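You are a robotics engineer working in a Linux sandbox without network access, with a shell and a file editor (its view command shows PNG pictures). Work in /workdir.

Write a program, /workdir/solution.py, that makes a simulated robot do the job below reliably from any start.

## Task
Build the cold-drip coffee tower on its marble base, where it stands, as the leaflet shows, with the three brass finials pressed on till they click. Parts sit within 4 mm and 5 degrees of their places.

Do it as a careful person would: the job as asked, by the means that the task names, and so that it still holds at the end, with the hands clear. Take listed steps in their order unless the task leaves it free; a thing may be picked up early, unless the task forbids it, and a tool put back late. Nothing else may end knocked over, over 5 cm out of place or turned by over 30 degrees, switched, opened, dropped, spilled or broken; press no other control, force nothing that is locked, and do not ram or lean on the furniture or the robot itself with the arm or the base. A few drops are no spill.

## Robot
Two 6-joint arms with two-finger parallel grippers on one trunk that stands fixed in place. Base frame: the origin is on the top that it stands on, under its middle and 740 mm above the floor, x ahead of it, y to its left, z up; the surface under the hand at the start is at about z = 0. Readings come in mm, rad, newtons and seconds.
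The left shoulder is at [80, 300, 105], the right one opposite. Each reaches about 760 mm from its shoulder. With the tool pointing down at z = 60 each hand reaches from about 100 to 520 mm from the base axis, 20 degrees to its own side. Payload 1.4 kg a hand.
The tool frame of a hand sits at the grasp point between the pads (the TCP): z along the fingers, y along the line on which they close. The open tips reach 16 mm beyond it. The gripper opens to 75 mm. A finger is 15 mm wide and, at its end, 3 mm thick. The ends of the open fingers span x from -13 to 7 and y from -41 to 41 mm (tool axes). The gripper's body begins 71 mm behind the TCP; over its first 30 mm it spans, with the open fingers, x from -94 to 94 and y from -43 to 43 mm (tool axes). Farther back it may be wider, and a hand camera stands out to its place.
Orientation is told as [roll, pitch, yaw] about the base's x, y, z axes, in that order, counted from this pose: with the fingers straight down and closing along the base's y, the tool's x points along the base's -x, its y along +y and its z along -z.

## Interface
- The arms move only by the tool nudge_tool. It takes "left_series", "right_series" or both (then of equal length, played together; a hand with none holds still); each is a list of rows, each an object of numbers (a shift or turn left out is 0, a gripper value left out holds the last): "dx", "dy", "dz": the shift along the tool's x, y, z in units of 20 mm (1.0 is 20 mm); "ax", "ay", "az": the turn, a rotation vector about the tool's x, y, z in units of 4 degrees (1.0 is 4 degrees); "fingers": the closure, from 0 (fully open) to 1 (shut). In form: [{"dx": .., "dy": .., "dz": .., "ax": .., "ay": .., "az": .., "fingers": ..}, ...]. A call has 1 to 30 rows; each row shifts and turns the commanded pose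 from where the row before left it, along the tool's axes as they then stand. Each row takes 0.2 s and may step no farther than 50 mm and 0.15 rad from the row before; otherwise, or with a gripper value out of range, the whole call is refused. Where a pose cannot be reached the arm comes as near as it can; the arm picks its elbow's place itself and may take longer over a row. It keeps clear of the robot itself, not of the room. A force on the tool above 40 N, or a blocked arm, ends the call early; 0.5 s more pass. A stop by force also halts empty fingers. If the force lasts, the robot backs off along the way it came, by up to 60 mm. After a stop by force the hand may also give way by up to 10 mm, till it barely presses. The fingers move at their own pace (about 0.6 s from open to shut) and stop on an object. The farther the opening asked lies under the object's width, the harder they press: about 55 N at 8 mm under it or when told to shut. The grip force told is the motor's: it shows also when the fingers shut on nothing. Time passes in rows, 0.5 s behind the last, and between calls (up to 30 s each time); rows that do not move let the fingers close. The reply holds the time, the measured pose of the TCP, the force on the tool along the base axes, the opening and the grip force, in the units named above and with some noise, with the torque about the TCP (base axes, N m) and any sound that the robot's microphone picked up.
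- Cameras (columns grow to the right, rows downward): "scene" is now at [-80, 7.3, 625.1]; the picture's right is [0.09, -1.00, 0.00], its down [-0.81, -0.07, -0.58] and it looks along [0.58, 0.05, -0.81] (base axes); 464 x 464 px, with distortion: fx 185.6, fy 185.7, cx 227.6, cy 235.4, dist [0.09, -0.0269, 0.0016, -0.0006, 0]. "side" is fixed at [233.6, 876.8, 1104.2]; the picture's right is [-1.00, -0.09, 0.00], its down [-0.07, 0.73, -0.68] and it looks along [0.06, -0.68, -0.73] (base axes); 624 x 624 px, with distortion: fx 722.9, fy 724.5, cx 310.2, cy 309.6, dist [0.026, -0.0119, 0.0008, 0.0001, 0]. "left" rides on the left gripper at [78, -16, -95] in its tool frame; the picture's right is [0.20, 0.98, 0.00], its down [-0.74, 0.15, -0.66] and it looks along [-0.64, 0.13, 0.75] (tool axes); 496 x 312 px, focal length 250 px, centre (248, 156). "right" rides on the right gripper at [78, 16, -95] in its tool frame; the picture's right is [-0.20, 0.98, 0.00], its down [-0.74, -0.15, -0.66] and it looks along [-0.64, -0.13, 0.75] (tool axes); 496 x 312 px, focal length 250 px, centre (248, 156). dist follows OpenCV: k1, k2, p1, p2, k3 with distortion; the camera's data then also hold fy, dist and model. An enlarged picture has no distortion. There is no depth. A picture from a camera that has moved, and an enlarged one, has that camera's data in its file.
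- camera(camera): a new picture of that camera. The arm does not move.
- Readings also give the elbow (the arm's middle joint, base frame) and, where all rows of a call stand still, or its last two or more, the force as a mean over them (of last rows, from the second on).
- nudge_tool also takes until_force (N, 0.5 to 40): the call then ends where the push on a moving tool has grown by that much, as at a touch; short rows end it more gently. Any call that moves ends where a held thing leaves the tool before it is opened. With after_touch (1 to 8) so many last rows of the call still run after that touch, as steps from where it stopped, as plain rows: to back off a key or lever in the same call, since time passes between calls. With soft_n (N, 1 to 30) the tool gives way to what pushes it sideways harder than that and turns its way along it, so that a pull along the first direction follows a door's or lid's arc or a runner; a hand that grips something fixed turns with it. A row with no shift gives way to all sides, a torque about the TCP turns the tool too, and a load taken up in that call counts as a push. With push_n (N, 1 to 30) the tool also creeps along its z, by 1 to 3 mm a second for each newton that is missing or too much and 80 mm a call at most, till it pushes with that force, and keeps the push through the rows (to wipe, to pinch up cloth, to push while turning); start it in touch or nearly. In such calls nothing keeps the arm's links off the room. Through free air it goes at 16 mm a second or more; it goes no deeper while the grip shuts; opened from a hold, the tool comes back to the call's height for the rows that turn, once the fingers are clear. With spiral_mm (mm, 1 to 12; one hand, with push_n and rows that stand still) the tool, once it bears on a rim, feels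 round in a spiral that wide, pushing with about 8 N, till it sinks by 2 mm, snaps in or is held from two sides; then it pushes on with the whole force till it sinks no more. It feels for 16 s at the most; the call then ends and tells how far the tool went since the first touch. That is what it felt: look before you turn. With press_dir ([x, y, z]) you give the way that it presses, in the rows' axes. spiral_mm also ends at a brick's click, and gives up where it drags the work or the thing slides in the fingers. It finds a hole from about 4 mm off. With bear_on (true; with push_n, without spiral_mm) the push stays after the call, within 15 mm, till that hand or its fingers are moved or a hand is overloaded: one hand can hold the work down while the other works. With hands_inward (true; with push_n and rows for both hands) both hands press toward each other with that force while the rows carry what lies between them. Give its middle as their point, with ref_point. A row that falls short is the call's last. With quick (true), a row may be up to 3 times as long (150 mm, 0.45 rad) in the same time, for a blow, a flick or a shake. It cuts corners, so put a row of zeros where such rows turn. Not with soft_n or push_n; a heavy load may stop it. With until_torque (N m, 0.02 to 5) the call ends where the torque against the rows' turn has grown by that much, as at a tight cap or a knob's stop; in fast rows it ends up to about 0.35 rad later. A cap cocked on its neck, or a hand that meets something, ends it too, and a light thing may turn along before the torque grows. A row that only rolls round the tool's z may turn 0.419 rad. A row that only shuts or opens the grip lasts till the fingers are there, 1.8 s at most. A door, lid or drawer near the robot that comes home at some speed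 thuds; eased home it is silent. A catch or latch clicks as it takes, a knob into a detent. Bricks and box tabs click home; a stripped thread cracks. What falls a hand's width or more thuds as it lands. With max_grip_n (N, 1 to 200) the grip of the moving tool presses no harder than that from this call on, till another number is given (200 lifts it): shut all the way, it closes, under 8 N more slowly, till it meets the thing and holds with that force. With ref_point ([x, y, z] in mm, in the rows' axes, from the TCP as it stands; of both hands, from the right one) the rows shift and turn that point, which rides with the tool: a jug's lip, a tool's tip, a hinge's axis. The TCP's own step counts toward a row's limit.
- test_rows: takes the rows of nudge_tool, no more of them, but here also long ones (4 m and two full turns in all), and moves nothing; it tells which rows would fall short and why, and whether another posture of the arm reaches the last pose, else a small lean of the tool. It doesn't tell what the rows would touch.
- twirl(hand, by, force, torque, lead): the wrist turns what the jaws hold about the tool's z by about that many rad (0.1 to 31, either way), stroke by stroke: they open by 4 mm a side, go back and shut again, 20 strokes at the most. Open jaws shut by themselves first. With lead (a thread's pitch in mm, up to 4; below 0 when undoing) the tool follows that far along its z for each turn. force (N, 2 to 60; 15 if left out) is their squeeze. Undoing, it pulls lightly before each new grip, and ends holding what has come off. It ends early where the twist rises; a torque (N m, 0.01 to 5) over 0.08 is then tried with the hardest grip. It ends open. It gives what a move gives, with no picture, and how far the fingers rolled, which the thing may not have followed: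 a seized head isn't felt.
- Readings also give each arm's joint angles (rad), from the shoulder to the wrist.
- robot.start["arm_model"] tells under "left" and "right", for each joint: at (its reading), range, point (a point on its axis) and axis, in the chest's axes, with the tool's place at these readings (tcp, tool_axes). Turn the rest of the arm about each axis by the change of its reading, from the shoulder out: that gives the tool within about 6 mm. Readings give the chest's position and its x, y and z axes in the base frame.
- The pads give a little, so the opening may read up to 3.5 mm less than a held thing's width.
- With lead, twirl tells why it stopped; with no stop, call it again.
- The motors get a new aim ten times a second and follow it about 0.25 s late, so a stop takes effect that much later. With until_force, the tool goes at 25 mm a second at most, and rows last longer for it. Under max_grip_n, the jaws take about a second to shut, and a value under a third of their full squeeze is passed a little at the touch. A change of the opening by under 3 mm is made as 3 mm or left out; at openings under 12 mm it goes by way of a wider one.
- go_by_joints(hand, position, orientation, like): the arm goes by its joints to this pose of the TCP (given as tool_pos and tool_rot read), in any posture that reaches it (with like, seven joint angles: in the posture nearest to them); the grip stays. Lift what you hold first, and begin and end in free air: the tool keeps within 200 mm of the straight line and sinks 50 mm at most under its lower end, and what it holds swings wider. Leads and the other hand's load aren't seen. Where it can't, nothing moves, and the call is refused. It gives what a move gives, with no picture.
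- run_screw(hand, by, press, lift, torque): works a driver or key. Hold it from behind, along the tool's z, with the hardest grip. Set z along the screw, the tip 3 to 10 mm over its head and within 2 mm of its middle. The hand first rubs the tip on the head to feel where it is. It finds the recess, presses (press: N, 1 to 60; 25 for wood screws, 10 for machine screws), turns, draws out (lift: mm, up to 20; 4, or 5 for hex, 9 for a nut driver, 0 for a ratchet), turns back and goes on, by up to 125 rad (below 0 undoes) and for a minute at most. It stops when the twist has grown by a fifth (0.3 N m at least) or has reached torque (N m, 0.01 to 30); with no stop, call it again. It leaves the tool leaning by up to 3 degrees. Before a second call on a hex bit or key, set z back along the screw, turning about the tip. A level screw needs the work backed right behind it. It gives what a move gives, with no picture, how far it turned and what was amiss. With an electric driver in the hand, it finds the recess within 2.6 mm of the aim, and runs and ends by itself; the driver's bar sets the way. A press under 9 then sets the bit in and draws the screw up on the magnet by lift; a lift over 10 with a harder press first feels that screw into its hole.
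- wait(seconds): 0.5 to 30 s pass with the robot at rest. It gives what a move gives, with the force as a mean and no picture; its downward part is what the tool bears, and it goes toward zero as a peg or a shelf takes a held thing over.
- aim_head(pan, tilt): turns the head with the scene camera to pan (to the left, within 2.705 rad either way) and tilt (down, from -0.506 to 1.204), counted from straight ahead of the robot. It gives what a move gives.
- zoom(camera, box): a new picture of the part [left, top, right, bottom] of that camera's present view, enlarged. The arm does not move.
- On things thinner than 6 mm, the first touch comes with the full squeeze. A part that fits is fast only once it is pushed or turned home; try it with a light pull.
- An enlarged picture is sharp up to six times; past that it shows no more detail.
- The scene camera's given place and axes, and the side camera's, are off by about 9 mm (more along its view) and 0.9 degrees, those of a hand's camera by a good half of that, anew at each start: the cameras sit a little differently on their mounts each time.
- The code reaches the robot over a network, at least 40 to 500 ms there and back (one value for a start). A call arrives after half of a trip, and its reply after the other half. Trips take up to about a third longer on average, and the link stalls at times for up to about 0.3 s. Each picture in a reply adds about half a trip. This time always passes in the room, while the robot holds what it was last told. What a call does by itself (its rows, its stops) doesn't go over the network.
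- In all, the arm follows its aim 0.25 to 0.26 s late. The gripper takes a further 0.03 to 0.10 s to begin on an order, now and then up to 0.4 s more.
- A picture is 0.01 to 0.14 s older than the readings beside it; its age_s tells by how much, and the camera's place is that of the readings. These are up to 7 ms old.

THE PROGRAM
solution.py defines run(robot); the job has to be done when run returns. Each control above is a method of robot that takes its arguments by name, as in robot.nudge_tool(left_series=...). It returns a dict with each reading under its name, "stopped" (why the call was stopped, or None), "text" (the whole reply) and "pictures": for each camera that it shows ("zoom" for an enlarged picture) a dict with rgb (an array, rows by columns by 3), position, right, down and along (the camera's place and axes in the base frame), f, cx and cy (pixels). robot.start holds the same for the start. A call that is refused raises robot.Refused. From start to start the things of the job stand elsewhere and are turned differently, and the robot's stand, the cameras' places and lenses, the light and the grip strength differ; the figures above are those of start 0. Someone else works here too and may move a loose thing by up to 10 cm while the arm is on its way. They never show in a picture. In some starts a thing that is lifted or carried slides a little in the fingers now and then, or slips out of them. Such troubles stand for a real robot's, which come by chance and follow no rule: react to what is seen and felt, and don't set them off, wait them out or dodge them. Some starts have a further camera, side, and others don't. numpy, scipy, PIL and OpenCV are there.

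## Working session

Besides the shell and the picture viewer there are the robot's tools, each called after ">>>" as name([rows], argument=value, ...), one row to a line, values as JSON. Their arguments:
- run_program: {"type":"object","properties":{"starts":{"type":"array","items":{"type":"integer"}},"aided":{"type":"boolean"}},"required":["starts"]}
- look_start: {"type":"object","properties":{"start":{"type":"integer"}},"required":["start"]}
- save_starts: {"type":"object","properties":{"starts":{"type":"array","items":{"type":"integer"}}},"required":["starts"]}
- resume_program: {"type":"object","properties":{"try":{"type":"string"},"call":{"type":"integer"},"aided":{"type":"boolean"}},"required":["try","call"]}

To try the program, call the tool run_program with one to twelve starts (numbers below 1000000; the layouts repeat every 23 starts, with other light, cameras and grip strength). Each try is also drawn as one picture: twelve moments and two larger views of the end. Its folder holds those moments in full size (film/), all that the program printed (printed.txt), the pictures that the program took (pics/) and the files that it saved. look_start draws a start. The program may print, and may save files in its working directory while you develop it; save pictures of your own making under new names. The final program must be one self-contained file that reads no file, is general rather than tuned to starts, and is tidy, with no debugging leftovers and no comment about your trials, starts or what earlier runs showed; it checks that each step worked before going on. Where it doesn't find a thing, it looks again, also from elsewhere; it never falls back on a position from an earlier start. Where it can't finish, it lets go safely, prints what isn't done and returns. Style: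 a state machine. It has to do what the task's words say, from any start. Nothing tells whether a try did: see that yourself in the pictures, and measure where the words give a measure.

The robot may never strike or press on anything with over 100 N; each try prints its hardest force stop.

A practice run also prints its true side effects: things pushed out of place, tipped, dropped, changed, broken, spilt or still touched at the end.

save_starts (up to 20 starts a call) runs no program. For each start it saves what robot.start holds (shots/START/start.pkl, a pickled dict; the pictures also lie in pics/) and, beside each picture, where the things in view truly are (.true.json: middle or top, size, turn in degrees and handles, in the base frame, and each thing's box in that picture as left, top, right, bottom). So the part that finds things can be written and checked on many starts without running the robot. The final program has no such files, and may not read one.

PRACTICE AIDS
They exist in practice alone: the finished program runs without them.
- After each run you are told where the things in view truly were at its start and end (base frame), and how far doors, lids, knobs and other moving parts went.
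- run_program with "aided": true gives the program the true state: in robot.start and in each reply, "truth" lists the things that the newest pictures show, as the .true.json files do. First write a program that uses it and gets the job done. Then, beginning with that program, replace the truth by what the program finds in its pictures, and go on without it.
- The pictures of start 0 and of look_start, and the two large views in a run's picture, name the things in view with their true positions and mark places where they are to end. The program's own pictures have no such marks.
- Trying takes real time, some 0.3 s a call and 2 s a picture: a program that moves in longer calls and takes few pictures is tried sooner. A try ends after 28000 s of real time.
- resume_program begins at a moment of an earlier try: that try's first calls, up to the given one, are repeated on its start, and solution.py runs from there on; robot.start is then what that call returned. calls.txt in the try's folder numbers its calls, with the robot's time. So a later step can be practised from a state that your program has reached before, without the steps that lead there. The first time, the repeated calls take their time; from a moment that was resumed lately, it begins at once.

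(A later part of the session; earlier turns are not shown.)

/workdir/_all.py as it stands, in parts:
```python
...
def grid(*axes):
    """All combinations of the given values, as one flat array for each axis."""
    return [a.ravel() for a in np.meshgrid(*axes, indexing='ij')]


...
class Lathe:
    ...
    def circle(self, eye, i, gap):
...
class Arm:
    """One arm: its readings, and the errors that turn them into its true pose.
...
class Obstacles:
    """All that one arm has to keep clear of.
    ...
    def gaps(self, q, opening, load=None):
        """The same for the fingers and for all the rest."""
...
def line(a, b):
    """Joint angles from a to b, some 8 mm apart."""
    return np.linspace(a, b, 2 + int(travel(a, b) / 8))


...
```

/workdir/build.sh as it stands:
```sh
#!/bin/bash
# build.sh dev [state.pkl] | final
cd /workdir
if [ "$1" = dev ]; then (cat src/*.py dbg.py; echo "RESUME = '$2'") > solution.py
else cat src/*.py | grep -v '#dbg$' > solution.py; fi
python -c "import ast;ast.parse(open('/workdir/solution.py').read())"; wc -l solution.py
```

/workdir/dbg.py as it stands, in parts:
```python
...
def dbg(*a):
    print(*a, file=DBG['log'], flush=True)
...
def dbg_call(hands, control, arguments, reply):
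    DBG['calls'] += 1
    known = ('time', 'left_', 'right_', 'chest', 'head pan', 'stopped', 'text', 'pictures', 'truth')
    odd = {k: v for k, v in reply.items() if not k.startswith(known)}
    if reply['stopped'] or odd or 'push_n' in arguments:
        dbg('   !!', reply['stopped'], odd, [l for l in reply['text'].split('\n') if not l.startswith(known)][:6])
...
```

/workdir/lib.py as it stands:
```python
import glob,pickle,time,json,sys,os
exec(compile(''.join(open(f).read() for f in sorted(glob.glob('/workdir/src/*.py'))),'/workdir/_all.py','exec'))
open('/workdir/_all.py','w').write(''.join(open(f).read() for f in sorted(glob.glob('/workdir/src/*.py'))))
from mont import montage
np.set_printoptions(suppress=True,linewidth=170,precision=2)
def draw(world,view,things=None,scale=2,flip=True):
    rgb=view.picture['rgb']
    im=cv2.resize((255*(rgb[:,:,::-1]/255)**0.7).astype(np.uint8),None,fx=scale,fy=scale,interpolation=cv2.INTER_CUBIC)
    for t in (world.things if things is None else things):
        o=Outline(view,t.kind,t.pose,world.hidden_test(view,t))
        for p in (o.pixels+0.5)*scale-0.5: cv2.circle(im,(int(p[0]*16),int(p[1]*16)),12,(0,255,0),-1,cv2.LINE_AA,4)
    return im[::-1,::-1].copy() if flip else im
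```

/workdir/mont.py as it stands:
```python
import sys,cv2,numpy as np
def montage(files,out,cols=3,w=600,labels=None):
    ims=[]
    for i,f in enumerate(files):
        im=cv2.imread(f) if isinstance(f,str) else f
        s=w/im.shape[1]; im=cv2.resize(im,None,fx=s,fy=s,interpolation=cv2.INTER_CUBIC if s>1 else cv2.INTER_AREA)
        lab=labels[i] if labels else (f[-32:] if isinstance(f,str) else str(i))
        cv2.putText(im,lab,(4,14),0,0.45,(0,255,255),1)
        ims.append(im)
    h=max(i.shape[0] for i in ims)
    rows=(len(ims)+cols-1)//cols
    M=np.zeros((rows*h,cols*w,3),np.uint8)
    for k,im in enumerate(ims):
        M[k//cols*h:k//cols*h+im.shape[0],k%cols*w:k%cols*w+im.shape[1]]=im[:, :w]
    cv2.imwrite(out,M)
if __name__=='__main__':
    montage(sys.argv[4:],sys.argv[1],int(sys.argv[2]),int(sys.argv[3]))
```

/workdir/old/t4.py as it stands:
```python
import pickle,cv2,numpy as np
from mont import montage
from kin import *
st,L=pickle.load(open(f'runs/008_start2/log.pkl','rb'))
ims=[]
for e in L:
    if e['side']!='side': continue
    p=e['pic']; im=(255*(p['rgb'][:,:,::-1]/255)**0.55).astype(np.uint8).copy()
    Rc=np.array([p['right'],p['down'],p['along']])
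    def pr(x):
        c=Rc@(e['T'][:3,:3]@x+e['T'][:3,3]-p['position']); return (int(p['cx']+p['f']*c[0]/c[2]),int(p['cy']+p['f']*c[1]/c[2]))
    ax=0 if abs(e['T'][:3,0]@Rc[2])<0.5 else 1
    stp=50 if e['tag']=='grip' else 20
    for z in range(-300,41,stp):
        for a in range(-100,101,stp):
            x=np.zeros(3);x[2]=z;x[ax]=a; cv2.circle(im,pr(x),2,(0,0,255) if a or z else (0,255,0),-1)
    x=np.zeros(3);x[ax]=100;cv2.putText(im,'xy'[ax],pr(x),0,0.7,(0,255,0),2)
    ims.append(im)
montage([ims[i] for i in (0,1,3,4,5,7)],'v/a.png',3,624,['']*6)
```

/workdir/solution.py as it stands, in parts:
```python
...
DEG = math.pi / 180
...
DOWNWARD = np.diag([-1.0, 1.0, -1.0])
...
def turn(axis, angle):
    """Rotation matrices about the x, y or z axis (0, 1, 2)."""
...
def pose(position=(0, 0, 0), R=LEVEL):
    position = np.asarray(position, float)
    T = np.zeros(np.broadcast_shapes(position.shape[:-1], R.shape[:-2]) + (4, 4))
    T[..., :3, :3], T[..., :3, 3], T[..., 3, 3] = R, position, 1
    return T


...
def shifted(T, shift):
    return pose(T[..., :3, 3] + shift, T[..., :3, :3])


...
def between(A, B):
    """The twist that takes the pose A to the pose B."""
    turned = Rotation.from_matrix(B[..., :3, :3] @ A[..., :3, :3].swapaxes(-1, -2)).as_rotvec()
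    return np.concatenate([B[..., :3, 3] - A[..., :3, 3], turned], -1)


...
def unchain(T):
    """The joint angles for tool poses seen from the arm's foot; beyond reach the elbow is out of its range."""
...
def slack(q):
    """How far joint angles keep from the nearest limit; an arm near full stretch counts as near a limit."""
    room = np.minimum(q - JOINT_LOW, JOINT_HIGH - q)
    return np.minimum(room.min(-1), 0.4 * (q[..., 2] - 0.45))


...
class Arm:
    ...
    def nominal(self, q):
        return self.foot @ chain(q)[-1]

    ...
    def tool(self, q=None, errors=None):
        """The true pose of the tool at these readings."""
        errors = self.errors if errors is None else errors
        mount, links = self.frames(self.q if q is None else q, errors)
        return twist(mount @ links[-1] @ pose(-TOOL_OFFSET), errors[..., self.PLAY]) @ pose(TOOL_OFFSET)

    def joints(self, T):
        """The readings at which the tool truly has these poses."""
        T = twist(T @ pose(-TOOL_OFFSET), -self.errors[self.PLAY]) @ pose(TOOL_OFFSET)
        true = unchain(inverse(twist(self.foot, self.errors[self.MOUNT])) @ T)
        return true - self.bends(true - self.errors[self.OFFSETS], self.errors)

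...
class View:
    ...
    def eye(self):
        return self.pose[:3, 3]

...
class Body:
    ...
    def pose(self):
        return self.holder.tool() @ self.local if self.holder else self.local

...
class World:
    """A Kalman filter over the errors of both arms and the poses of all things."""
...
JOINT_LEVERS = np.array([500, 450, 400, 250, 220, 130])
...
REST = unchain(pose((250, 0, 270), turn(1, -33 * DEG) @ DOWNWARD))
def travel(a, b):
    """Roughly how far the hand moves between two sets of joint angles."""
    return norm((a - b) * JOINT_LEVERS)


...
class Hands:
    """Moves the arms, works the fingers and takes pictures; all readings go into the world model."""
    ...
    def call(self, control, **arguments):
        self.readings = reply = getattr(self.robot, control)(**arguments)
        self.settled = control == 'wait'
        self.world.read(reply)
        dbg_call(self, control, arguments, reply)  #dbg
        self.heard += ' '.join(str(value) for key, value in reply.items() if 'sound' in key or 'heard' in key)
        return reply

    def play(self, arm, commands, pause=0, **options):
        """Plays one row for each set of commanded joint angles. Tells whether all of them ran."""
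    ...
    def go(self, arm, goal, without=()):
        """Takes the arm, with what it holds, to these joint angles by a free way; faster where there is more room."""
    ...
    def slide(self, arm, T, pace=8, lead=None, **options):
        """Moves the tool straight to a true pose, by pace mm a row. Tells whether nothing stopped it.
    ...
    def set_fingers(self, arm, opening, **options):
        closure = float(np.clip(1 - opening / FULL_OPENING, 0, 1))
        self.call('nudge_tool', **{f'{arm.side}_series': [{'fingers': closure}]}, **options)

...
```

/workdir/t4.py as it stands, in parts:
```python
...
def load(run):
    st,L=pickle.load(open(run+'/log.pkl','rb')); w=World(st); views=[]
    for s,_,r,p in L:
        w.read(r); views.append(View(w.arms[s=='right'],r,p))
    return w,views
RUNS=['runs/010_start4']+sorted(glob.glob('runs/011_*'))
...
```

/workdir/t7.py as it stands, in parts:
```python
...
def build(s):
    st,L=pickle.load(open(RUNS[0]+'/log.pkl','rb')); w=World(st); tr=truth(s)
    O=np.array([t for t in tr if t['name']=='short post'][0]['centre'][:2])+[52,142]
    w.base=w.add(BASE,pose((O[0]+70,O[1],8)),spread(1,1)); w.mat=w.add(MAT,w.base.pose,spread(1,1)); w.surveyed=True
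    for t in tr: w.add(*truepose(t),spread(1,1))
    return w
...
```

```bash
cd /workdir && sed -i "s/known = ('time', 'left_', 'right_',/known = ('time', 'left_', 'right_', 'left joints allow', 'right joints allow',/" dbg.py; cd runs/012_start13 && grep -v "None {\"[a-z]* joints allow[^,]*,[^,]*} \[\"[a-z]* joints allow[^\"]*\"\]" log.txt | awk '/call=101/{p=1} p' | sed -n 1,135p | cut -c1-420
```

```text
[SEAT] t=166 cpu=20 call=101
   steer [ 2.9  2.3 -6. ] [0.8 0.4 0.1]
   steer [ 0.9 -0.8  0.9] [-0.4  0.  -0.2]
   v030 l long:0.84
   v031 r marble:0.73 long:0.88
   offset [ 0.9  1.4 16.7] [ 0.4 -0.   0.4] F [-0.52  0.45 -1.07]
   steer [-0.9 -0.7 -3.2] [-0.4  0.  -0.4]
   steer [-1.3 -0.1 -2.8] [ 0.2  0.1 -0.1]
   steer [ 0.1 -0.1  1.9] [-0.  -0.2  0.1]
   steer [ 0.2 -0.6  2.4] [-0.1 -0.3  0.1]
   v032 l long:0.80
   offset [-0.8  0.2 11.3] [0.2 0.1 0. ] F [ 0.34  0.04 -0.96]
   down to 6 reads [0.7 0.2 8.6] [-0.  -0.2  0.2] F [ 1.1 -0.1 -0.9]
   v033 l long:0.81
   offset [0.6 0.4 8.5] [ 0.1 -0.1  0.2] F [ 0.28 -0.33 -0.08]
   down to -3 reads [0.4 0.2 2.5] [ 0.  -0.4  0.1] F [-1.1 -1.   0. ]
   v034 l long:0.82
   offset [0.6 0.3 2.5] [ 0.1 -0.3  0.1] F [ 0.25 -0.17 -0.21]
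[RELEASE] t=182 cpu=21 call=118
[CHECK] t=186 cpu=21 call=121
   v035 l long:0.86
   v036 r marble:0.67 long:0.87
   offset [-0.1  0.3 -0.9] [-0.2  0.4  0. ] F [ 0.65 -0.61  0.14]
[CHOOSE] t=187 cpu=22 call=124
long post 3 left cost 1.0 slant 55 (75, 18.6, 3, 0)
[REACH] t=187 cpu=23 call=124
   v037 l marble:0.78 long:0.85 shelf:0.85 long:0.86
[GRASP] t=204 cpu=27 call=129
   steer [ 0.2 -2.9 -0.9] [-0.5  0.7 -0.7]
   steer [ 19.5  -4.6 -12.3] [ 0.1 -0.1  0.1]
   v038 l long:0.86
   steer [13.6 -0.3 -8.7] [ 0.2 -0.6  0.1]
   steer [-1.6 -0.1 -3.9] [0.5 0.4 0.1]
   steer [-0.3  0.1  0.7] [-0.1  0.1 -0.1]
   gap 17.7 for 18.6
   v039 l long:0.85
   in hand [-0.4 -0.4 -1.5] [ 0.1  1.  -0.2] gap 17.7
[CARRY] t=215 cpu=28 call=139
   v040 l long:0.85 marble:0.76
   v041 l long:0.84 marble:0.77
   v042 r marble:0.69 long:0.83
   offset [-1.6  2.2 24.3] [-0.2 -0.6  0. ] F [-0.47  0.42 -0.64]
[SEAT] t=227 cpu=29 call=147
   steer [ 2.4 -2.5 -6.2] [ 0.2  0.6 -0. ]
   steer [ 0.8 -1.1  2.6] [-0.5 -0.1 -0. ]
   v043 l marble:0.68 long:0.80
   v044 r marble:0.68 long:0.84
   offset [-0.  -0.  17.5] [ 0.1 -0.1  0.2] F [-0.44  0.12 -0.77]
   steer [ 0.1  0.1 -4. ] [-0.1  0.1 -0.2]
   steer [-0.9  1.9 -5.4] [ 0.3  0.5 -0.2]
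   steer [1.  0.2 2.7] [ 0.2 -0.4  0.3]
   steer [ 0.8 -0.2  2.5] [ 0.1 -0.2  0.1]
   v045 l marble:0.67 long:0.82
   offset [-1.   1.1 12.5] [0.  0.3 0.1] F [-0.32  0.54 -0.97]
   down to 6 reads [ 2.5  0.  10.3] [-0.1 -0.3  0.5] F [-0.5 -0.4  0.8]
   v046 l marble:0.69 long:0.83
   offset [ 2.1  0.  10.2] [-0.2 -0.6  0.5] F [-0.29  0.3   0.4 ]
   !! None {"left joints allow a turn about the tool's z of": [2.269, -1.92], 'the left tool went since the first touch': [0.1, 1.0, -1.5]} ["left joints allow a turn about the tool's z of: [2.269, -1.92]", 'the left tool went since the first touch: [0.1, 1.0, -1.5]']
   spiral reads [ 21.  -20.3  -1. ] [-10.6 -10.9   2.2] F [-0.77  0.6   6.39]
   v047 l marble:0.69 long:0.85
   offset [ 22.5 -19.4   0.8] [-11.  -11.9   2.4] F [0.69 0.35 7.08]
[RELEASE] t=260 cpu=30 call=164
[CHECK] t=265 cpu=30 call=167
   v048 l marble:0.75 long:0.85
   v049 r marble:0.62 long:0.40
   offset [ 4.8 -8.   0.4] [ 2.   2.7 -0. ] F [ 0.42 -0.35  0.06]
[CHOOSE] t=266 cpu=31 call=170
long post 2 left cost 0.9 slant 60 (75, 18.6, 3, 0)
[REACH] t=266 cpu=32 call=170
   v050 l marble:0.78 carafe:0.64 shelf:0.85 long:0.88 mat:0.67
[GRASP] t=278 cpu=33 call=175
   steer [ 17.7 -19.5  20.5] [-10.  -10.5   1.6]
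   steer [ 26.   -5.1 -11.1] [-0.3 -1.3  1.4]
   v051 l long:0.89
   steer [19.8 -2.7 -8.6] [0.7 1.  1. ]
   steer [ 5.1 -1.   8.1] [-0.2 -0.4  0. ]
   steer [-4.5  1.1 -1.3] [ 0.2  0.4 -0.3]
   gap 17.7 for 18.6
   v052 l long:0.85
   in hand [ 1.1 -0.4 -1.4] [0.4 0.3 0. ] gap 17.7
[CARRY] t=291 cpu=33 call=186
   v053 l marble:0.75 long:0.85
   v054 l marble:0.74 long:0.84
   v055 r marble:0.76 long:0.78
   offset [-29.9  29.6 -14.3] [ 9.7  9.7 -2.1] F [ 0.17  0.32 -0.53]
[SEAT] t=305 cpu=34 call=194
   steer [ 17.3 -16.5  34.1] [-9.7 -9.7  2.1]
   steer [ 18.2 -13.   25.3] [-4.5 -6.2  0.4]
   v056 l long:0.58
   v057 r marble:0.72 long:0.28
   offset [ 10.9 -15.4  31.1] [-3.4 -3.3 -1. ] F [-0.07  0.67 -1.37]
   steer [ -6.5  10.9 -17.2] [3.4 3.3 1. ]
   steer [ -4.6   6.2 -14.1] [1.9 2.1 0.5]
   steer [-1.   0.1 -4.5] [ 0.3  0.2 -0.1]
   steer [ 2.6 -2.   3.3] [-0.5 -0.4  0.2]
   v058 l long:0.60 marble:0.76
   offset [-2.5  1.6 10.3] [ 0.2  0.1 -0.2] F [-0.64  0.31 -0.57]
   down to 6 reads [-1.6  1.4  7.1] [ 0.1  0.3 -0.1] F [ 1.1  1.  -0.2]
   v059 l long:0.65 marble:0.73
   offset [-2.8  2.5  6.4] [-0.5 -2.4 -0.2] F [-0.65  0.16  0.  ]
   down to -3 reads [-1.7  2.1 -0.5] [ 0.1 -0.4  0.2] F [-4.3  1.8  2.4]
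   v060 l marble:0.75 long:0.66
   offset [-3.2  2.1 -0.7] [-0.2 -1.1 -0. ] F [-3.77  1.88  2.88]
[RELEASE] t=323 cpu=36 call=211
[CHECK] t=328 cpu=36 call=214
   v061 l long:0.52 marble:0.75
   v062 r long:0.31 marble:0.79
   offset [-1.7 -6.8 -7. ] [ 1.4 -0.1  0. ] F [ 0.45 -0.29  0.29]
[CHOOSE] t=329 cpu=36 call=217
lower shelf left cost 0.6 slant 40 (8, 58, 8, 47)
[REACH] t=329 cpu=37 call=217
   v063 l shelf:0.82
[GRASP] t=342 cpu=37 call=222
   steer [ 17.  -22.1 -15. ] [-10.6 -10.7   1.6]
   steer [ 20.6  -2.3 -25.1] [-0.  -2.   2.5]
   v064 l shelf:0.84
   steer [ 17.5  -4.5 -17. ] [0.8 0.4 0.4]
   steer [6.8 2.5 1.1] [0.7 0.1 0.2]
   steer [2.3 1.3 4.6] [ 0.5 -0.5 -0.1]
   gap 54.6 for 58
   v065 l shelf:0.85
   in hand [ 0.4 -1.5 -1.9] [-0.2 -0.1 -0.2] gap 54.4
[CARRY] t=356 cpu=38 call=233
   v066 l shelf:0.37 long:0.39 long:0.21 marble:0.27
   v067 l shelf:0.37 long:0.36 long:0.19 marble:0.23
   v068 r shelf:0.35 marble:0.60 long:0.28 long:0.21
   offset [ -9.1   4.1 -15.2] [ 8.6  8.3 -1.6] F [-0.51  0.56  0.44]
   v069 r 
   v070 l 
[SEAT] t=370 cpu=40 call=243
   steer [ 5.4 -1.5 36.8] [-8.6 -8.3  1.6]
   steer [ 4.4 -1.1 16.1] [-3.2 -3.3  1. ]
   v071 l shelf:0.37 long:0.33
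   v072 r shelf:0.32 marble:0.66 long:0.29
   offset [-0.1 -0.6 28.5] [ 0.3  0.2 -0.4] F [ 0.54 -0.6  -0.83]
```

```bash
cd /workdir
cat > x2.py <<'EOF'
import pickle
def dbg_call(*a): pass
def run(robot):
    w=World(robot.start); h=Hands(robot,w); log=[]; rng=np.random.default_rng(0)
    def rec(tag,a):
        r=h.readings; log.append((tag,a.side,a.command.copy(),a.q.copy(),np.r_[r[a.side+'_ft_force'],r[a.side+'_ft_torque']],r['stopped'],r['time'],a.force.copy()))
    for a in w.arms:
        h.set_fingers(a,30); h.slide(a,a.foot@pose((325,0,235),turn(1,-33*DEG)@DOWNWARD),pace=14)
    L,R=w.arms
    for a,T in ((L,L.foot@pose((330,-200,230),turn(2,-0.6)@turn(1,-50*DEG)@DOWNWARD)),(R,R.foot@pose((400,150,320),turn(2,0.8)@turn(1,-65*DEG)@DOWNWARD))):
        h.go(a,a.joints(T)); rec('go',a); q0=a.command.copy()
        for i in range(45):
            size=rng.choice([1,2,4,8,15]); d=size*rng.standard_normal(6)/JOINT_LEVERS-0.15*(a.command-q0)
            n=max(1,math.ceil(travel(d,0*d)/6))
            h.play(a,a.command+np.linspace(0,1,n+1)[1:,None]*d,pause=1 if i%2 else 0); rec('move',a)
            if i%3==0: h.call('wait',seconds=0.5); rec('wait',a)
        h.go(a,REST)
    a=R; h.set_fingers(a,0)
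    def jac(q): return between(a.nominal(q),a.nominal(q+1e-4*np.eye(6))).T/1e-4
    h.slide(a,pose((215,-340,120),turn(1,-20*DEG)@DOWNWARD),pace=12)
    h.slide(a,pose((250,-340,45),turn(1,-20*DEG)@DOWNWARD),pace=8); rec('free',a)
    h.slide(a,pose((250,-340,10),turn(1,-20*DEG)@DOWNWARD),pace=3); rec('touch',a)
    q0,c0=a.q.copy(),a.command.copy(); K=np.array([80,80,80,10,10,10.])
    for F in (2,4,7,10,14,18,22,26,30,20,10,0):
        c=c0+jac(q0)[:3].T@np.array([0,0,-F])/1000/K
        ok=h.play(a,np.linspace(a.command,c,5)[1:],pause=3); rec('press%d'%F,a)
        if not ok: print(F,h.readings['text'][:600]); break
    h.slide(a,shifted(a.tool(),[0,0,60])); rec('free',a)
    pickle.dump(log,open('log.pkl','wb'))
EOF
cat src/[a-h]*.py x2.py > solution.py; python - <<'EOF'
from lib import *
for p in ((215,-340,120),(250,-340,45),(250,-340,10)):
    q=unchain(pose(np.array(p)-[60,-300,0],turn(1,-20*DEG)@DOWNWARD)); print(q/DEG,slack(q))
EOF
```

```text
[-16.   -34.28 129.37  65.63  -5.41 -15.08] 0.3906051757657292
[-12.91 -24.89 142.05  43.32  -4.38 -12.16] 0.5748285760757224
[-12.91 -21.71 148.63  33.54  -4.38 -12.16] 0.45984535092701373
```

>>> run_program(starts=[2,5,12])

```text
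start 2: the program ran to its end; ended at 232 s after 145 calls; force stops 0; side effects: none; picture: runs/013_start2/film.png
truly, at the start (base frame, mm): long post middle [308.0, 142.0, 79.0], turned -90.0 degrees; short post middle [308.0, -142.0, 71.0], turned -90.0 degrees; long post middle [362.0, 142.0, 79.0], turned -90.0 degrees; short post middle [362.0, -142.0, 71.0], turned -90.0 degrees; long post middle [416.0, 142.0, 79.0], turned -90.0 degrees; short post middle [416.0, -142.0, 71.0], turned -90.0 degrees; round shelf middle [360.0, 272.0, 25.0], turned -90.0 degrees; round shelf middle [360.0, -272.0, 25.0], turned -90.0 degrees; carafe middle [508.0, 160.0, 54.0], turned -90.0 degrees; brew cup middle [508.0, 255.0, 59.0], turned -90.0 degrees; water tank middle [508.0, -160.0, 68.0], turned -90.0 degrees; filter disc middle [501.0, 368.0, 32.0], turned -177.0 degrees; drip screen middle [508.0, -338.0, 19.0], turned -90.0 degrees; tank lid middle [546.0, -244.0, 25.0], turned 28.0 degrees; brass finial middle [206.0, 136.0, 11.0], turned -160.0 degrees; brass finial middle [231.0, 50.0, 11.0], turned -172.0 degrees
truly, at the end (base frame, mm): long post middle [308.0, 142.0, 79.0], turned -90.0 degrees; short post middle [308.0, -142.0, 71.0], turned -90.0 degrees; long post middle [362.0, 142.0, 79.0], turned -90.0 degrees; short post middle [362.0, -142.0, 71.0], turned -90.0 degrees; long post middle [416.0, 142.0, 79.0], turned -90.0 degrees; short post middle [416.0, -142.0, 71.0], turned -90.0 degrees; round shelf middle [360.0, 272.0, 25.0], turned -90.0 degrees; round shelf middle [360.0, -272.0, 25.0], turned -90.0 degrees; carafe middle [508.0, 160.0, 54.0], turned -90.0 degrees; brew cup middle [508.0, 255.0, 59.0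], turned -90.0 degrees; water tank middle [508.0, -160.0, 68.0], turned -90.0 degrees; filter disc middle [501.0, 368.0, 32.0], turned -177.0 degrees; drip screen middle [508.0, -338.0, 19.0], turned -90.0 degrees; tank lid middle [546.0, -244.0, 25.0], turned 28.0 degrees; brass finial middle [206.0, 136.0, 11.0], turned -160.0 degrees; brass finial middle [231.0, 50.0, 11.0], turned -172.0 degrees

start 5: the program ran to its end; ended at 233 s after 145 calls; force stops 0; side effects: none; picture: runs/013_start5/film.png
truly, at the start (base frame, mm): long post middle [308.0, 142.0, 79.0], turned -90.0 degrees; short post middle [308.0, -142.0, 71.0], turned -90.0 degrees; long post middle [362.0, 142.0, 79.0], turned -90.0 degrees; short post middle [362.0, -142.0, 71.0], turned -90.0 degrees; long post middle [416.0, 142.0, 79.0], turned -90.0 degrees; short post middle [416.0, -142.0, 71.0], turned -90.0 degrees; round shelf middle [360.0, 272.0, 25.0], turned -90.0 degrees; round shelf middle [360.0, -272.0, 25.0], turned -90.0 degrees; carafe middle [508.0, 160.0, 54.0], turned -90.0 degrees; brew cup middle [508.0, 255.0, 59.0], turned -90.0 degrees; water tank middle [508.0, -160.0, 68.0], turned -90.0 degrees; filter disc middle [568.0, 378.0, 29.0], turned -139.0 degrees; drip screen middle [508.0, -338.0, 19.0], turned -90.0 degrees; tank lid middle [535.0, -248.0, 25.0], turned -159.0 degrees; brass finial middle [241.0, 85.0, 11.0], turned 52.0 degrees; brass finial middle [265.0, 3.0, 11.0], turned 169.0 degrees
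truly, at the end (base frame, mm): long post middle [308.0, 142.0, 79.0], turned -90.0 degrees; short post middle [308.0, -142.0, 71.0], turned -90.0 degrees; long post middle [362.0, 142.0, 79.0], turned -90.0 degrees; short post middle [362.0, -142.0, 71.0], turned -90.0 degrees; long post middle [416.0, 142.0, 79.0], turned -90.0 degrees; short post middle [416.0, -142.0, 71.0], turned -90.0 degrees; round shelf middle [360.0, 272.0, 25.0], turned -90.0 degrees; round shelf middle [360.0, -272.0, 25.0], turned -90.0 degrees; carafe middle [508.0, 160.0, 54.0], turned -90.0 degrees; brew cup middle [508.0, 255.0, 59.0], turned -90.0 degrees; water tank middle [508.0, -160.0, 68.0], turned -90.0 degrees; filter disc middle [568.0, 378.0, 29.0], turned -139.0 degrees; drip screen middle [508.0, -338.0, 19.0], turned -90.0 degrees; tank lid middle [535.0, -248.0, 25.0], turned -159.0 degrees; brass finial middle [241.0, 85.0, 11.0], turned 52.0 degrees; brass finial middle [265.0, 3.0, 11.0], turned 169.0 degrees

start 12: the program ran to its end; ended at 214 s after 138 calls; force stops 0; side effects: none; picture: runs/013_start12/film.png
truly, at the start (base frame, mm): long post middle [308.0, 142.0, 79.0], turned -90.0 degrees; short post middle [308.0, -142.0, 71.0], turned -90.0 degrees; long post middle [362.0, 142.0, 79.0], turned -90.0 degrees; short post middle [362.0, -142.0, 71.0], turned -90.0 degrees; long post middle [416.0, 142.0, 79.0], turned -90.0 degrees; short post middle [416.0, -142.0, 71.0], turned -90.0 degrees; round shelf middle [360.0, 272.0, 25.0], turned -90.0 degrees; round shelf middle [360.0, -272.0, 25.0], turned -90.0 degrees; carafe middle [508.0, 160.0, 54.0], turned -90.0 degrees; brew cup middle [508.0, 255.0, 59.0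], turned -90.0 degrees; water tank middle [508.0, -160.0, 68.0], turned -90.0 degrees; filter disc middle [538.0, 334.0, 32.0], turned -123.0 degrees; drip screen middle [508.0, -338.0, 19.0], turned -90.0 degrees; tank lid middle [634.0, -235.0, 17.0], turned 174.0 degrees; brass finial middle [236.0, 44.0, 11.0], turned -99.0 degrees; brass finial middle [243.0, 95.0, 11.0], turned 133.0 degrees
truly, at the end (base frame, mm): long post middle [308.0, 142.0, 79.0], turned -90.0 degrees; short post middle [308.0, -142.0, 71.0], turned -90.0 degrees; long post middle [362.0, 142.0, 79.0], turned -90.0 degrees; short post middle [362.0, -142.0, 71.0], turned -90.0 degrees; long post middle [416.0, 142.0, 79.0], turned -90.0 degrees; short post middle [416.0, -142.0, 71.0], turned -90.0 degrees; round shelf middle [360.0, 272.0, 25.0], turned -90.0 degrees; round shelf middle [360.0, -272.0, 25.0], turned -90.0 degrees; carafe middle [508.0, 160.0, 54.0], turned -90.0 degrees; brew cup middle [508.0, 255.0, 59.0], turned -90.0 degrees; water tank middle [508.0, -160.0, 68.0], turned -90.0 degrees; filter disc middle [538.0, 334.0, 32.0], turned -123.0 degrees; drip screen middle [508.0, -338.0, 19.0], turned -90.0 degrees; tank lid middle [634.0, -235.0, 17.0], turned 174.0 degrees; brass finial middle [236.0, 44.0, 11.0], turned -99.0 degrees; brass finial middle [243.0, 95.0, 11.0], turned 133.0 degrees
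14 time: 211.2
left_tool_pos: [310.7, 300.4, 269.1]
left_tool_rot: [0.004, -0.578, 0.0]
left_ft_force: [-0.4, -0.2, 0.2]
left_ft_torque: [-0.04, 0.0, -0.03]
left_finger_gap: 30.4
left_gripper_force: 0.1
left_joint angles: [0.0, -0.291, 0.0, 1.531, 1.326, 1.574, 0.0]
left_elbow: [4.2, 300.2, 358.1]
right_tool_pos: [242.9, -341.6, 68.1]
right_tool_rot: [-0.002, -0.347, 0.0]
right_ft_force: [0.1, -0.6, -0.4]
right_ft_torque: [0.02, 0.0, 0.04]
right_finger_gap: 0.0
right_gripper_force: 40.6
right_joint angles: [-0.243, -0.482, 0.0, 2.412, 0.873, 1.491, -0.229]
right_elbow: [-39.2, -275.0, 339.1]
righ
```

```bash
cd /workdir && tail -n 12 runs/013_start12/printed.txt | cut -c1-200; cat > t9.py <<'EOF'
from lib import *
import matplotlib; matplotlib.use('Agg'); import matplotlib.pyplot as plt
fig,ax=plt.subplots(6,6,figsize=(18,13))
col=0
for s in (2,5,12):
    log=pickle.load(open(f'runs/013_start{s}/log.pkl','rb'))
    for side in ('left','right'):
        L=[l for l in log if l[1]==side and l[0] in('go','move','wait')]
        C=np.array([l[2] for l in L]); Q=np.array([l[3] for l in L]); tag=np.array([l[0] for l in L])
        m=tag[1:]=='move'; wv=tag[1:]=='wait'
        for j in range(6):
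            ax[j,col].plot(np.diff(Q[:,j])[m]/DEG,(C-Q)[1:,j][m]/DEG,'.'); ax[j,col].plot(np.diff(Q[:,j])[wv]/DEG,(C-Q)[1:,j][wv]/DEG,'r.'); ax[j,col].grid()
        col+=1
    arm=Arm('right')
    def jac(q): return between(arm.nominal(q),arm.nominal(q+1e-4*np.eye(6))).T/1e-4
    for l in log:
        if l[0] not in('go','move','wait'):
            J=jac(l[3]); tau=J[:3].T@l[4][:3]/1000+J[3:].T@l[4][3:]
            print(s,l[0],arm.nominal(l[3])[:3,3].round(1),'lead',((l[2]-l[3])/DEG),'W',l[4],'tau/lead',(-tau/(l[2]-l[3]))[1:4].round(1),l[5])
plt.tight_layout(); plt.savefig('v/s.png',dpi=75)
EOF
python t9.py
```

```text
left_gripper_force: 0.1
left_joint angles: [0.0, -0.291, 0.0, 1.531, 1.326, 1.574, 0.0]
left_elbow: [4.2, 300.2, 358.1]
right_tool_pos: [242.9, -341.6, 68.1]
right_tool_rot: [-0.002, -0.347, 0.0]
right_ft_force: [0.1, -0.6, -0.4]
right_ft_torque: [0.02, 0.0, 0.04]
right_finger_gap: 0.0
right_gripper_force: 40.6
right_joint angles: [-0.243, -0.482, 0.0, 2.412, 0.873, 1.491, -0.229]
right_elbow: [-39.2, -275.0, 339.1]
righTraceback (most recent call last):
  File "/workdir/t9.py", line 2, in <module>
    import matplotlib; matplotlib.use('Agg'); import matplotlib.pyplot as plt
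    ^^^^^^^^^^^^^^^^^
ModuleNotFoundError: No module named 'matplotlib'
```

```bash
cd /workdir && cat > plot.py <<'EOF'
import cv2,numpy as np
def panel(series,w=250,h=170,title=''):
    im=np.full((h,w,3),255,np.uint8); X=np.concatenate([np.ravel(s[0]) for s in series]); Y=np.concatenate([np.ravel(s[1]) for s in series])
    x0,x1,y0,y1=X.min(),X.max(),Y.min(),Y.max()
    f=lambda x,y:(int(8+(x-x0)/(x1-x0+1e-9)*(w-16)),int(h-14-(y-y0)/(y1-y0+1e-9)*(h-30)))
    cv2.line(im,f(x0,0),f(x1,0),(200,200,200)); cv2.line(im,f(0,y0),f(0,y1),(200,200,200)); cv2.rectangle(im,(0,0),(w-1,h-1),(0,0,0))
    for (xs,ys),c in zip(series,[(200,0,0),(0,0,220),(0,150,0),(150,0,150)]):
        for x,y in zip(xs,ys): cv2.circle(im,f(x,y),2,c,-1)
    cv2.putText(im,'%s y %.2f..%.2f'%(title,y0,y1),(4,12),0,0.4,(0,0,0)); cv2.putText(im,'x %.2f..%.2f'%(x0,x1),(4,h-3),0,0.35,(0,0,0))
    return im
EOF
cat > t9.py <<'EOF'
from lib import *
from plot import panel
cols=[]
for s in (2,5,12):
    log=pickle.load(open(f'runs/013_start{s}/log.pkl','rb'))
    for side in ('left','right'):
        L=[l for l in log if l[1]==side and l[0] in('go','move','wait')]
        C=np.array([l[2] for l in L]); Q=np.array([l[3] for l in L]); tag=np.array([l[0] for l in L])
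        m=tag[1:]=='move'; wv=tag[1:]=='wait'
        cols.append(np.vstack([panel([(np.diff(Q[:,j])[k]/DEG,(C-Q)[1:,j][k]/DEG) for k in (m,wv)],title='j%d'%(j+1)) for j in range(6)]))
    arm=Arm('right')
    def jac(q): return between(arm.nominal(q),arm.nominal(q+1e-4*np.eye(6))).T/1e-4
    for l in log:
        if l[0] not in('go','move','wait'):
            J=jac(l[3]); tau=J[:3].T@l[4][:3]/1000+J[3:].T@l[4][3:]
            print(s,l[0],arm.nominal(l[3])[:3,3].round(1),'lead',((l[2]-l[3])/DEG),'W',l[4],'K',(-tau/(l[2]-l[3]))[1:4].round(1),l[5])
cv2.imwrite('v/s.png',np.hstack(cols))
EOF
python t9.py; tail -n 3 runs/013_start12/calls.txt | cut -c1-300
```

```text
2 free [ 238.2 -340.7   78.3] lead [0. 0. 0. 0. 0. 0.] W [-0.4   0.2   0.4   0.01  0.02  0.  ] K [ inf -inf -inf] None
2 touch [ 238.1 -340.6   78.3] lead [0. 0. 0. 0. 0. 0.] W [0.1  0.   0.3  0.   0.05 0.03] K [ inf  inf -inf] None
2 press2 [ 238.  -340.6   78.2] lead [-0.02  0.14  0.46  0.41  0.01 -0.01] W [ 0.1  -0.4  -0.1   0.03 -0.01  0.05] K [-3.6  2.9  6.3] None
2 press4 [ 238.  -340.6   78.2] lead [-0.02  0.37  0.88  0.87  0.05 -0.01] W [ 0.   -0.5   1.1   0.03  0.01  0.04] K [25.5 21.8  3.7] None
2 press7 [ 238.  -340.5   78.1] lead [-0.05  0.73  1.48  1.59  0.11 -0.04] W [ 0.1  -0.1   0.3   0.02  0.06  0.03] K [-0.9  2.2 -0.8] None
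2 press10 [ 237.9 -340.5   78. ] lead [-0.05  1.1   2.08  2.3   0.17 -0.03] W [ 1.   -0.6  -0.3   0.01  0.02  0.01] K [-2.1  4.9  5.9] None
2 press14 [ 237.9 -340.5   78. ] lead [-0.05  1.56  2.91  3.23  0.26 -0.03] W [ 0.5   0.7  -0.1   0.02 -0.01  0.01] K [-0.1  1.1  1.4] None
2 press18 [ 237.9 -340.5   77.9] lead [-0.05  2.03  3.73  4.19  0.35 -0.03] W [ 0.2  -0.5  -0.4  -0.01  0.   -0.01] K [-1.5 -0.5  0.9] None
2 press22 [ 237.8 -340.5   77.9] lead [-0.04  2.52  4.55  5.1   0.43 -0.03] W [-0.8   0.5   0.9   0.01 -0.02  0.  ] K [ 3.2  0.6 -1.8] None
2 press26 [ 237.8 -340.5   77.8] lead [-0.04  2.98  5.37  6.06  0.52 -0.03] W [-0.3   0.    0.8   0.01  0.01  0.01] K [ 2.1  1.6 -0.5] None
2 press30 [ 237.8 -340.5   77.8] lead [-0.04  3.45  6.21  6.99  0.61 -0.03] W [-0.5   0.4   0.6   0.    0.02  0.01] K [ 1.   0.1 -1.1] None
2 press20 [ 253.5 -343.9   89.7] lead [-0.26  3.34  5.37  7.11  0.22 -0.31] W [ 0.2   0.3   0.5  -0.05  0.02  0.02] K [1.4 1.9 0.4] None
2 press10 [ 270.4 -347.7  107.7] lead [-0.2   3.84  4.93  7.36  0.2  -0.35] W [-0.4  -0.7   0.1  -0.01  0.    0.  ] K [ 0.3 -0.1 -0.3] None
2 press0 [ 284.2 -350.1  126.4] lead [-0.33  4.06  4.57  7.04  0.15 -0.34] W [-0.9   1.   -1.   -0.01  0.02  0.04] K [-2.9 -7.4 -3. ] None
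2 free [ 278.2 -349.8  187.3] lead [-0.05  6.18  3.52  6.9   0.14 -0.07] W [-0.5   0.   -1.6  -0.05  0.01 -0.02] K [ -2.6 -10.1  -2.3] None
5 free [ 240.8 -340.1   72.2] lead [0. 0. 0. 0. 0. 0.] W [-0.8  -0.9   0.6   0.    0.01  0.02] K [ inf  inf -inf] None
5 touch [ 240.7 -340.2   72.3] lead [0. 0. 0. 0. 0. 0.] W [-0.4  -1.1  -0.1  -0.01  0.   -0.02] K [-inf -inf -inf] None
5 press2 [ 240.7 -340.1   72.2] lead [-0.03  0.24  0.39  0.46  0.04 -0.03] W [ 0.3  -0.7   0.6   0.03  0.    0.03] K [25.4 42.5 15.7] None
5 press4 [ 240.7 -340.1   72.1] lead [-0.06  0.36  0.86  0.86  0.05 -0.05] W [ 0.3  -1.    0.9   0.01  0.03  0.01] K [21.7 24.6  8.7] None
5 press7 [ 240.6 -340.1   72.1] lead [-0.05  0.74  1.47  1.5   0.12 -0.05] W [ 0.3  -0.1   1.3   0.02  0.04  0.04] K [14.1 16.2  3.1] None
5 press10 [ 240.6 -340.1   72. ] lead [-0.05  1.09  2.07  2.18  0.19 -0.05] W [-0.4  -0.7   0.3  -0.04  0.02  0.02] K [ 1.7  0.5 -1.4] None
5 press14 [ 240.5 -340.    72. ] lead [-0.08  1.59  2.88  3.05  0.27 -0.08] W [-0.2   0.2   1.4   0.01  0.03 -0.01] K [ 6.9  6.1 -0.7] None
5 press18 [ 240.5 -340.    71.9] lead [-0.08  2.06  3.69  3.95  0.37 -0.08] W [-0.4  -0.3  -0.6   0.01 -0.02  0.01] K [-2.6 -3.7 -1.2] None
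5 press22 [ 240.5 -340.    71.8] lead [-0.08  2.53  4.5   4.85  0.46 -0.09] W [ 0.   -0.3  -1.8   0.01  0.01 -0.01] K [-6.9 -6.5 -0.7] None
5 press26 [ 240.5 -340.    71.8] lead [-0.08  3.01  5.33  5.73  0.55 -0.09] W [-0.2  -1.1   0.1   0.03  0.02  0.02] K [-0.1  0.2 -0.1] None
5 press30 [ 240.4 -340.    71.8] lead [-0.07  3.5   6.14  6.59  0.65 -0.09] W [ 0.1   0.5  -0.2   0.03  0.02  0.02] K [-1.  -0.8 -0.3] None
5 press20 [ 256.  -343.4   84.9] lead [-0.13  3.89  5.29  6.73  0.48 -0.07] W [ 0.7   0.3   0.2  -0.03 -0.03 -0.01] K [1.2 2.7 1.6] None
5 press10 [ 272.7 -347.3  102.2] lead [-0.22  4.01  5.03  6.82  0.17 -0.14] W [ 0.5   0.   -0.4  -0.02  0.01  0.  ] K [-1.2 -0.3  0.6] None
5 press0 [ 287.8 -350.4  121.7] lead [-0.18  4.34  4.68  6.91  0.19 -0.1 ] W [-0.4   0.1  -0.4  -0.07 -0.01  0.01] K [-0.7 -2.5 -0.9] None
5 free [ 281.6 -349.   182.4] lead [ 0.    6.29  3.76  6.52  0.31 -0.24] W [-0.3   0.1  -0.9   0.   -0.03 -0.05] K [-1.2 -5.  -1.2] None
12 free [ 243.1 -341.7   68.4] lead [0. 0. 0. 0. 0. 0.] W [-0.3   0.1   0.6   0.03  0.01  0.01] K [ inf  inf -inf] None
12 touch [ 243.1 -341.7   68.4] lead [0. 0. 0. 0. 0. 0.] W [ 0.5  -0.4   0.7   0.01  0.02  0.03] K [inf inf inf] None
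12 press2 [ 243.  -341.6   68.3] lead [-0.02  0.27  0.38  0.47  0.03 -0.02] W [ 0.5  -0.2   1.2   0.05 -0.01  0.  ] K [46.5 74.3 21.4] None
12 press4 [ 243.  -341.6   68.2] lead [-0.02  0.51  0.77  0.95  0.07 -0.02] W [-1.    0.   -0.3   0.03  0.    0.01] K [-10.5 -26.5 -15.3] None
12 press7 [ 242.9 -341.6   68.2] lead [-0.02  0.89  1.38  1.62  0.12 -0.01] W [-0.6   0.4   0.2   0.04  0.02  0.03] K [-1.3 -6.4 -6.5] None
12 press10 [ 242.9 -341.6   68.1] lead [-0.02  1.25  1.99  2.33  0.18 -0.01] W [ 0.1  -1.    0.1   0.    0.01  0.  ] K [0.9 3.2 1.9] None
12 press14 [ 242.9 -341.6   68.1] lead [0. 0. 0. 0. 0. 0.] W [ 0.1  -0.6  -0.4   0.02  0.    0.04] K [-inf -inf  inf] None
12 free [ 243.  -340.9  124.2] lead [-0.11 -0.02 -0.85  0.7  -0.   -0.2 ] W [-0.2   1.4  -0.7   0.01  0.    0.02] K [406.8  21.3 -12.8] None
136 209.7 s nudge_tool
137 211.2 s nudge_tool
138 213.5 s nudge_tool/workdir/t9.py:16: RuntimeWarning: divide by zero encountered in divide
  print(s,l[0],arm.nominal(l[3])[:3,3].round(1),'lead',((l[2]-l[3])/DEG),'W',l[4],'K',(-tau/(l[2]-l[3]))[1:4].round(1),l[5])
```

View /workdir/v/s.png

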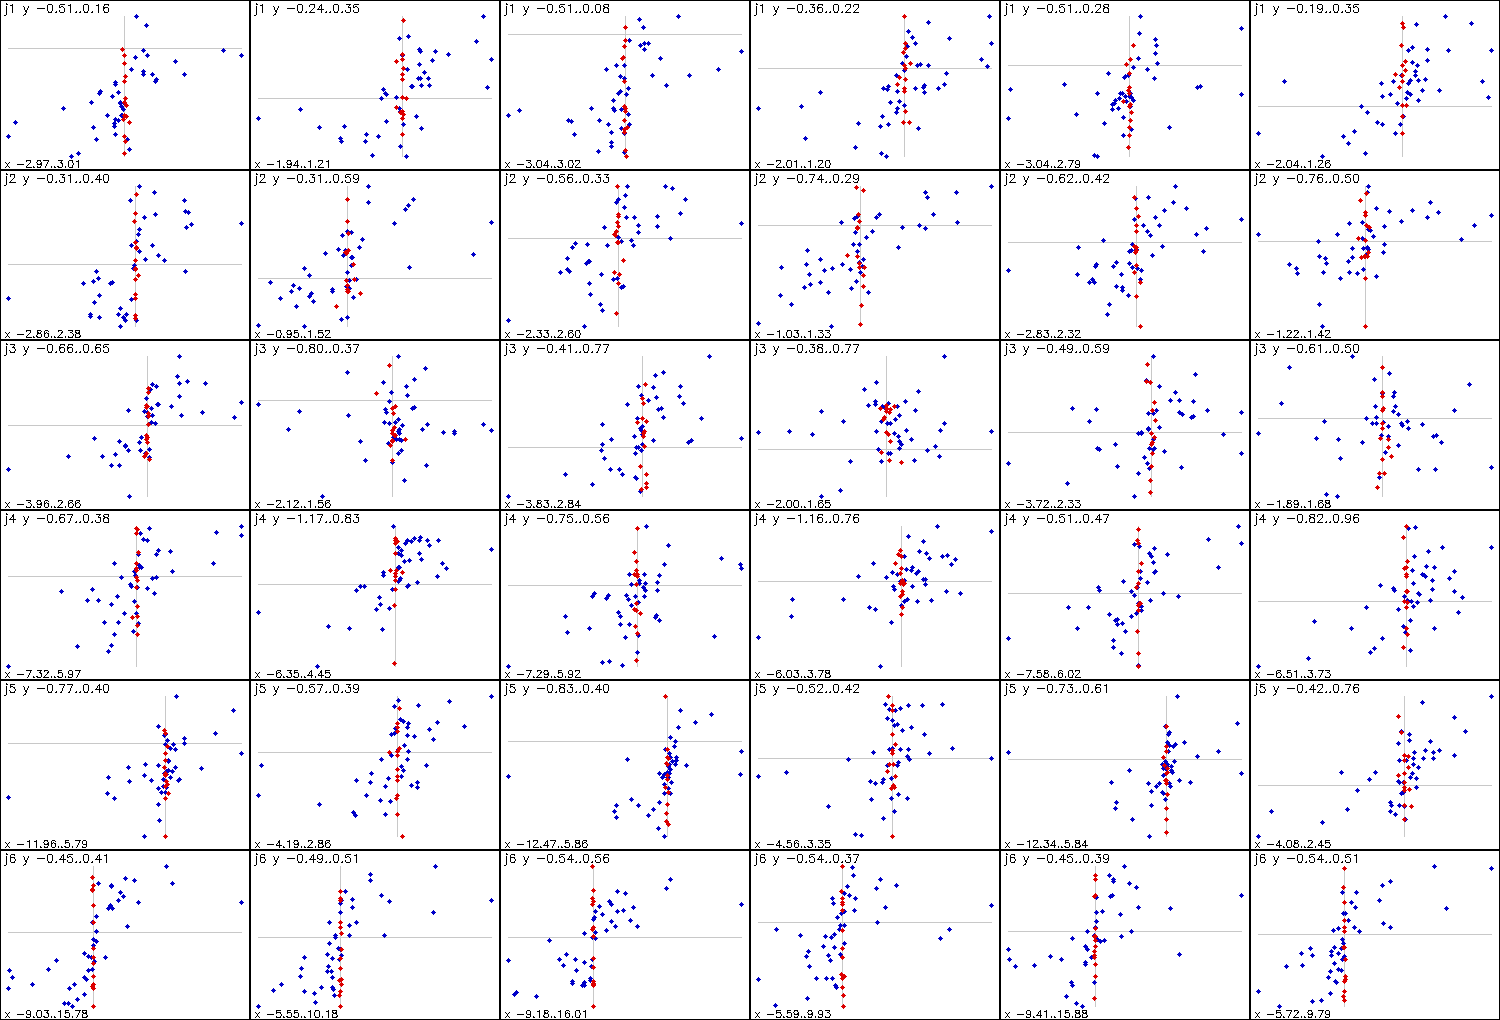

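```bash
cd /workdir && cat > t10.py <<'EOF'
from t4 import *
st,L=pickle.load(open(RUNS[0]+'/log.pkl','rb')); w=World(st); a=w.arms[1]
for s in (2,5,12):
    log=pickle.load(open(f'runs/013_start{s}/log.pkl','rb'))
    q=[l[3] for l in log if l[0]=='touch'][0]
    print(q/DEG,Obstacles(w,a).gaps(q[None],0))
    for side in ('left','right'):
        L=[l for l in log if l[1]==side and l[0] in('go','move','wait')]
        C=np.array([l[2] for l in L]); Q=np.array([l[3] for l in L]); dq=np.diff(Q,axis=0); e=(C-Q)[1:]; mv=np.array([l[0]=='move' for l in L[1:]])
        for j in range(6):
            p=(dq[:,j]>0.12*DEG)&mv; n=(dq[:,j]<-0.12*DEG)&mv
            print('  ',side,j+1,'mid %.2f half %.2f  sd+ %.3f sd- %.3f  n %d %d   mm: half %.1f sd %.2f'%((e[p,j].mean()+e[n,j].mean())/2/DEG,(e[p,j].mean()-e[n,j].mean())/2/DEG,e[p,j].std()/DEG,e[n,j].std()/DEG,p.sum(),n.sum(),(e[p,j].mean()-e[n,j].mean())/2*JOINT_LEVERS[j],e[p,j].std()*JOINT_LEVERS[j]))
EOF
python t10.py
```

```text
[-14.09 -29.43 136.76  53.02  -4.89 -13.42] (array([-43.72]), array([-6.08]))
   left 1 mid -0.20 half 0.12  sd+ 0.134 sd- 0.102  n 16 20   mm: half 1.1 sd 1.17
   left 2 mid -0.00 half 0.18  sd+ 0.121 sd- 0.087  n 14 18   mm: half 1.4 sd 0.95
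   left 3 mid 0.01 half 0.26  sd+ 0.165 sd- 0.166  n 17 16   mm: half 1.8 sd 1.15
   left 4 mid -0.06 half 0.21  sd+ 0.153 sd- 0.206  n 19 19   mm: half 0.9 sd 0.67
   left 5 mid -0.21 half 0.13  sd+ 0.188 sd- 0.191  n 18 18   mm: half 0.5 sd 0.72
   left 6 mid -0.06 half 0.23  sd+ 0.156 sd- 0.098  n 21 20   mm: half 0.5 sd 0.35
   right 1 mid 0.01 half 0.11  sd+ 0.106 sd- 0.085  n 20 15   mm: half 0.9 sd 0.92
   right 2 mid 0.14 half 0.23  sd+ 0.157 sd- 0.114  n 10 16   mm: half 1.8 sd 1.24
   right 3 mid -0.19 half 0.00  sd+ 0.232 sd- 0.287  n 18 10   mm: half 0.0 sd 1.62
   right 4 mid 0.03 half 0.34  sd+ 0.227 sd- 0.342  n 29 15   mm: half 1.5 sd 0.99
   right 5 mid -0.08 half 0.14  sd+ 0.185 sd- 0.152  n 22 17   mm: half 0.6 sd 0.71
   right 6 mid -0.00 half 0.24  sd+ 0.148 sd- 0.159  n 14 24   mm: half 0.6 sd 0.34
[-13.87 -28.09 137.38  51.58  -4.86 -12.93] (array([-49.94]), array([-12.15]))
   left 1 mid -0.20 half 0.13  sd+ 0.089 sd- 0.100  n 13 19   mm: half 1.2 sd 0.77
   left 2 mid -0.04 half 0.18  sd+ 0.120 sd- 0.170  n 16 19   mm: half 1.4 sd 0.94
   left 3 mid 0.16 half 0.20  sd+ 0.210 sd- 0.234  n 17 19   mm: half 1.4 sd 1.47
   left 4 mid -0.14 half 0.17  sd+ 0.240 sd- 0.252  n 20 21   mm: half 0.7 sd 1.05
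   left 5 mid -0.30 half 0.20  sd+ 0.187 sd- 0.181  n 21 17   mm: half 0.7 sd 0.72
   left 6 mid -0.04 half 0.24  sd+ 0.119 sd- 0.133  n 21 20   mm: half 0.5 sd 0.27
   right 1 mid -0.10 half 0.10  sd+ 0.112 sd- 0.096  n 18 15   mm: half 0.9 sd 0.98
   right 2 mid -0.16 half 0.23  sd+ 0.128 sd- 0.182  n 13 17   mm: half 1.8 sd 1.01
   right 3 mid 0.18 half 0.01  sd+ 0.197 sd- 0.266  n 21 15   mm: half 0.1 sd 1.38
   right 4 mid -0.05 half 0.21  sd+ 0.297 sd- 0.367  n 26 15   mm: half 0.9 sd 1.29
   right 5 mid -0.02 half 0.12  sd+ 0.180 sd- 0.234  n 19 16   mm: half 0.5 sd 0.69
   right 6 mid -0.03 half 0.17  sd+ 0.138 sd- 0.179  n 17 26   mm: half 0.4 sd 0.31
[-13.87 -27.67 138.11  50.08  -4.59 -13.06] (array([-53.47]), array([-15.84]))
   left 1 mid -0.11 half 0.13  sd+ 0.165 sd- 0.125  n 14 20   mm: half 1.1 sd 1.44
   left 2 mid -0.05 half 0.19  sd+ 0.139 sd- 0.135  n 16 20   mm: half 1.5 sd 1.09
   left 3 mid 0.02 half 0.11  sd+ 0.183 sd- 0.224  n 17 16   mm: half 0.7 sd 1.28
   left 4 mid 0.01 half 0.15  sd+ 0.166 sd- 0.177  n 18 20   mm: half 0.7 sd 0.72
   left 5 mid -0.11 half 0.14  sd+ 0.222 sd- 0.234  n 18 18   mm: half 0.5 sd 0.85
   left 6 mid -0.03 half 0.17  sd+ 0.144 sd- 0.129  n 22 19   mm: half 0.4 sd 0.33
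   right 1 mid 0.06 half 0.10  sd+ 0.095 sd- 0.096  n 19 15   mm: half 0.9 sd 0.83
   right 2 mid -0.03 half 0.16  sd+ 0.178 sd- 0.212  n 13 18   mm: half 1.3 sd 1.40
   right 3 mid -0.08 half 0.01  sd+ 0.191 sd- 0.310  n 19 13   mm: half 0.1 sd 1.34
   right 4 mid -0.04 half 0.26  sd+ 0.332 sd- 0.333  n 28 13   mm: half 1.1 sd 1.45
   right 5 mid 0.12 half 0.19  sd+ 0.196 sd- 0.198  n 21 17   mm: half 0.7 sd 0.75
   right 6 mid -0.01 half 0.24  sd+ 0.159 sd- 0.158  n 14 24   mm: half 0.6 sd 0.36
```

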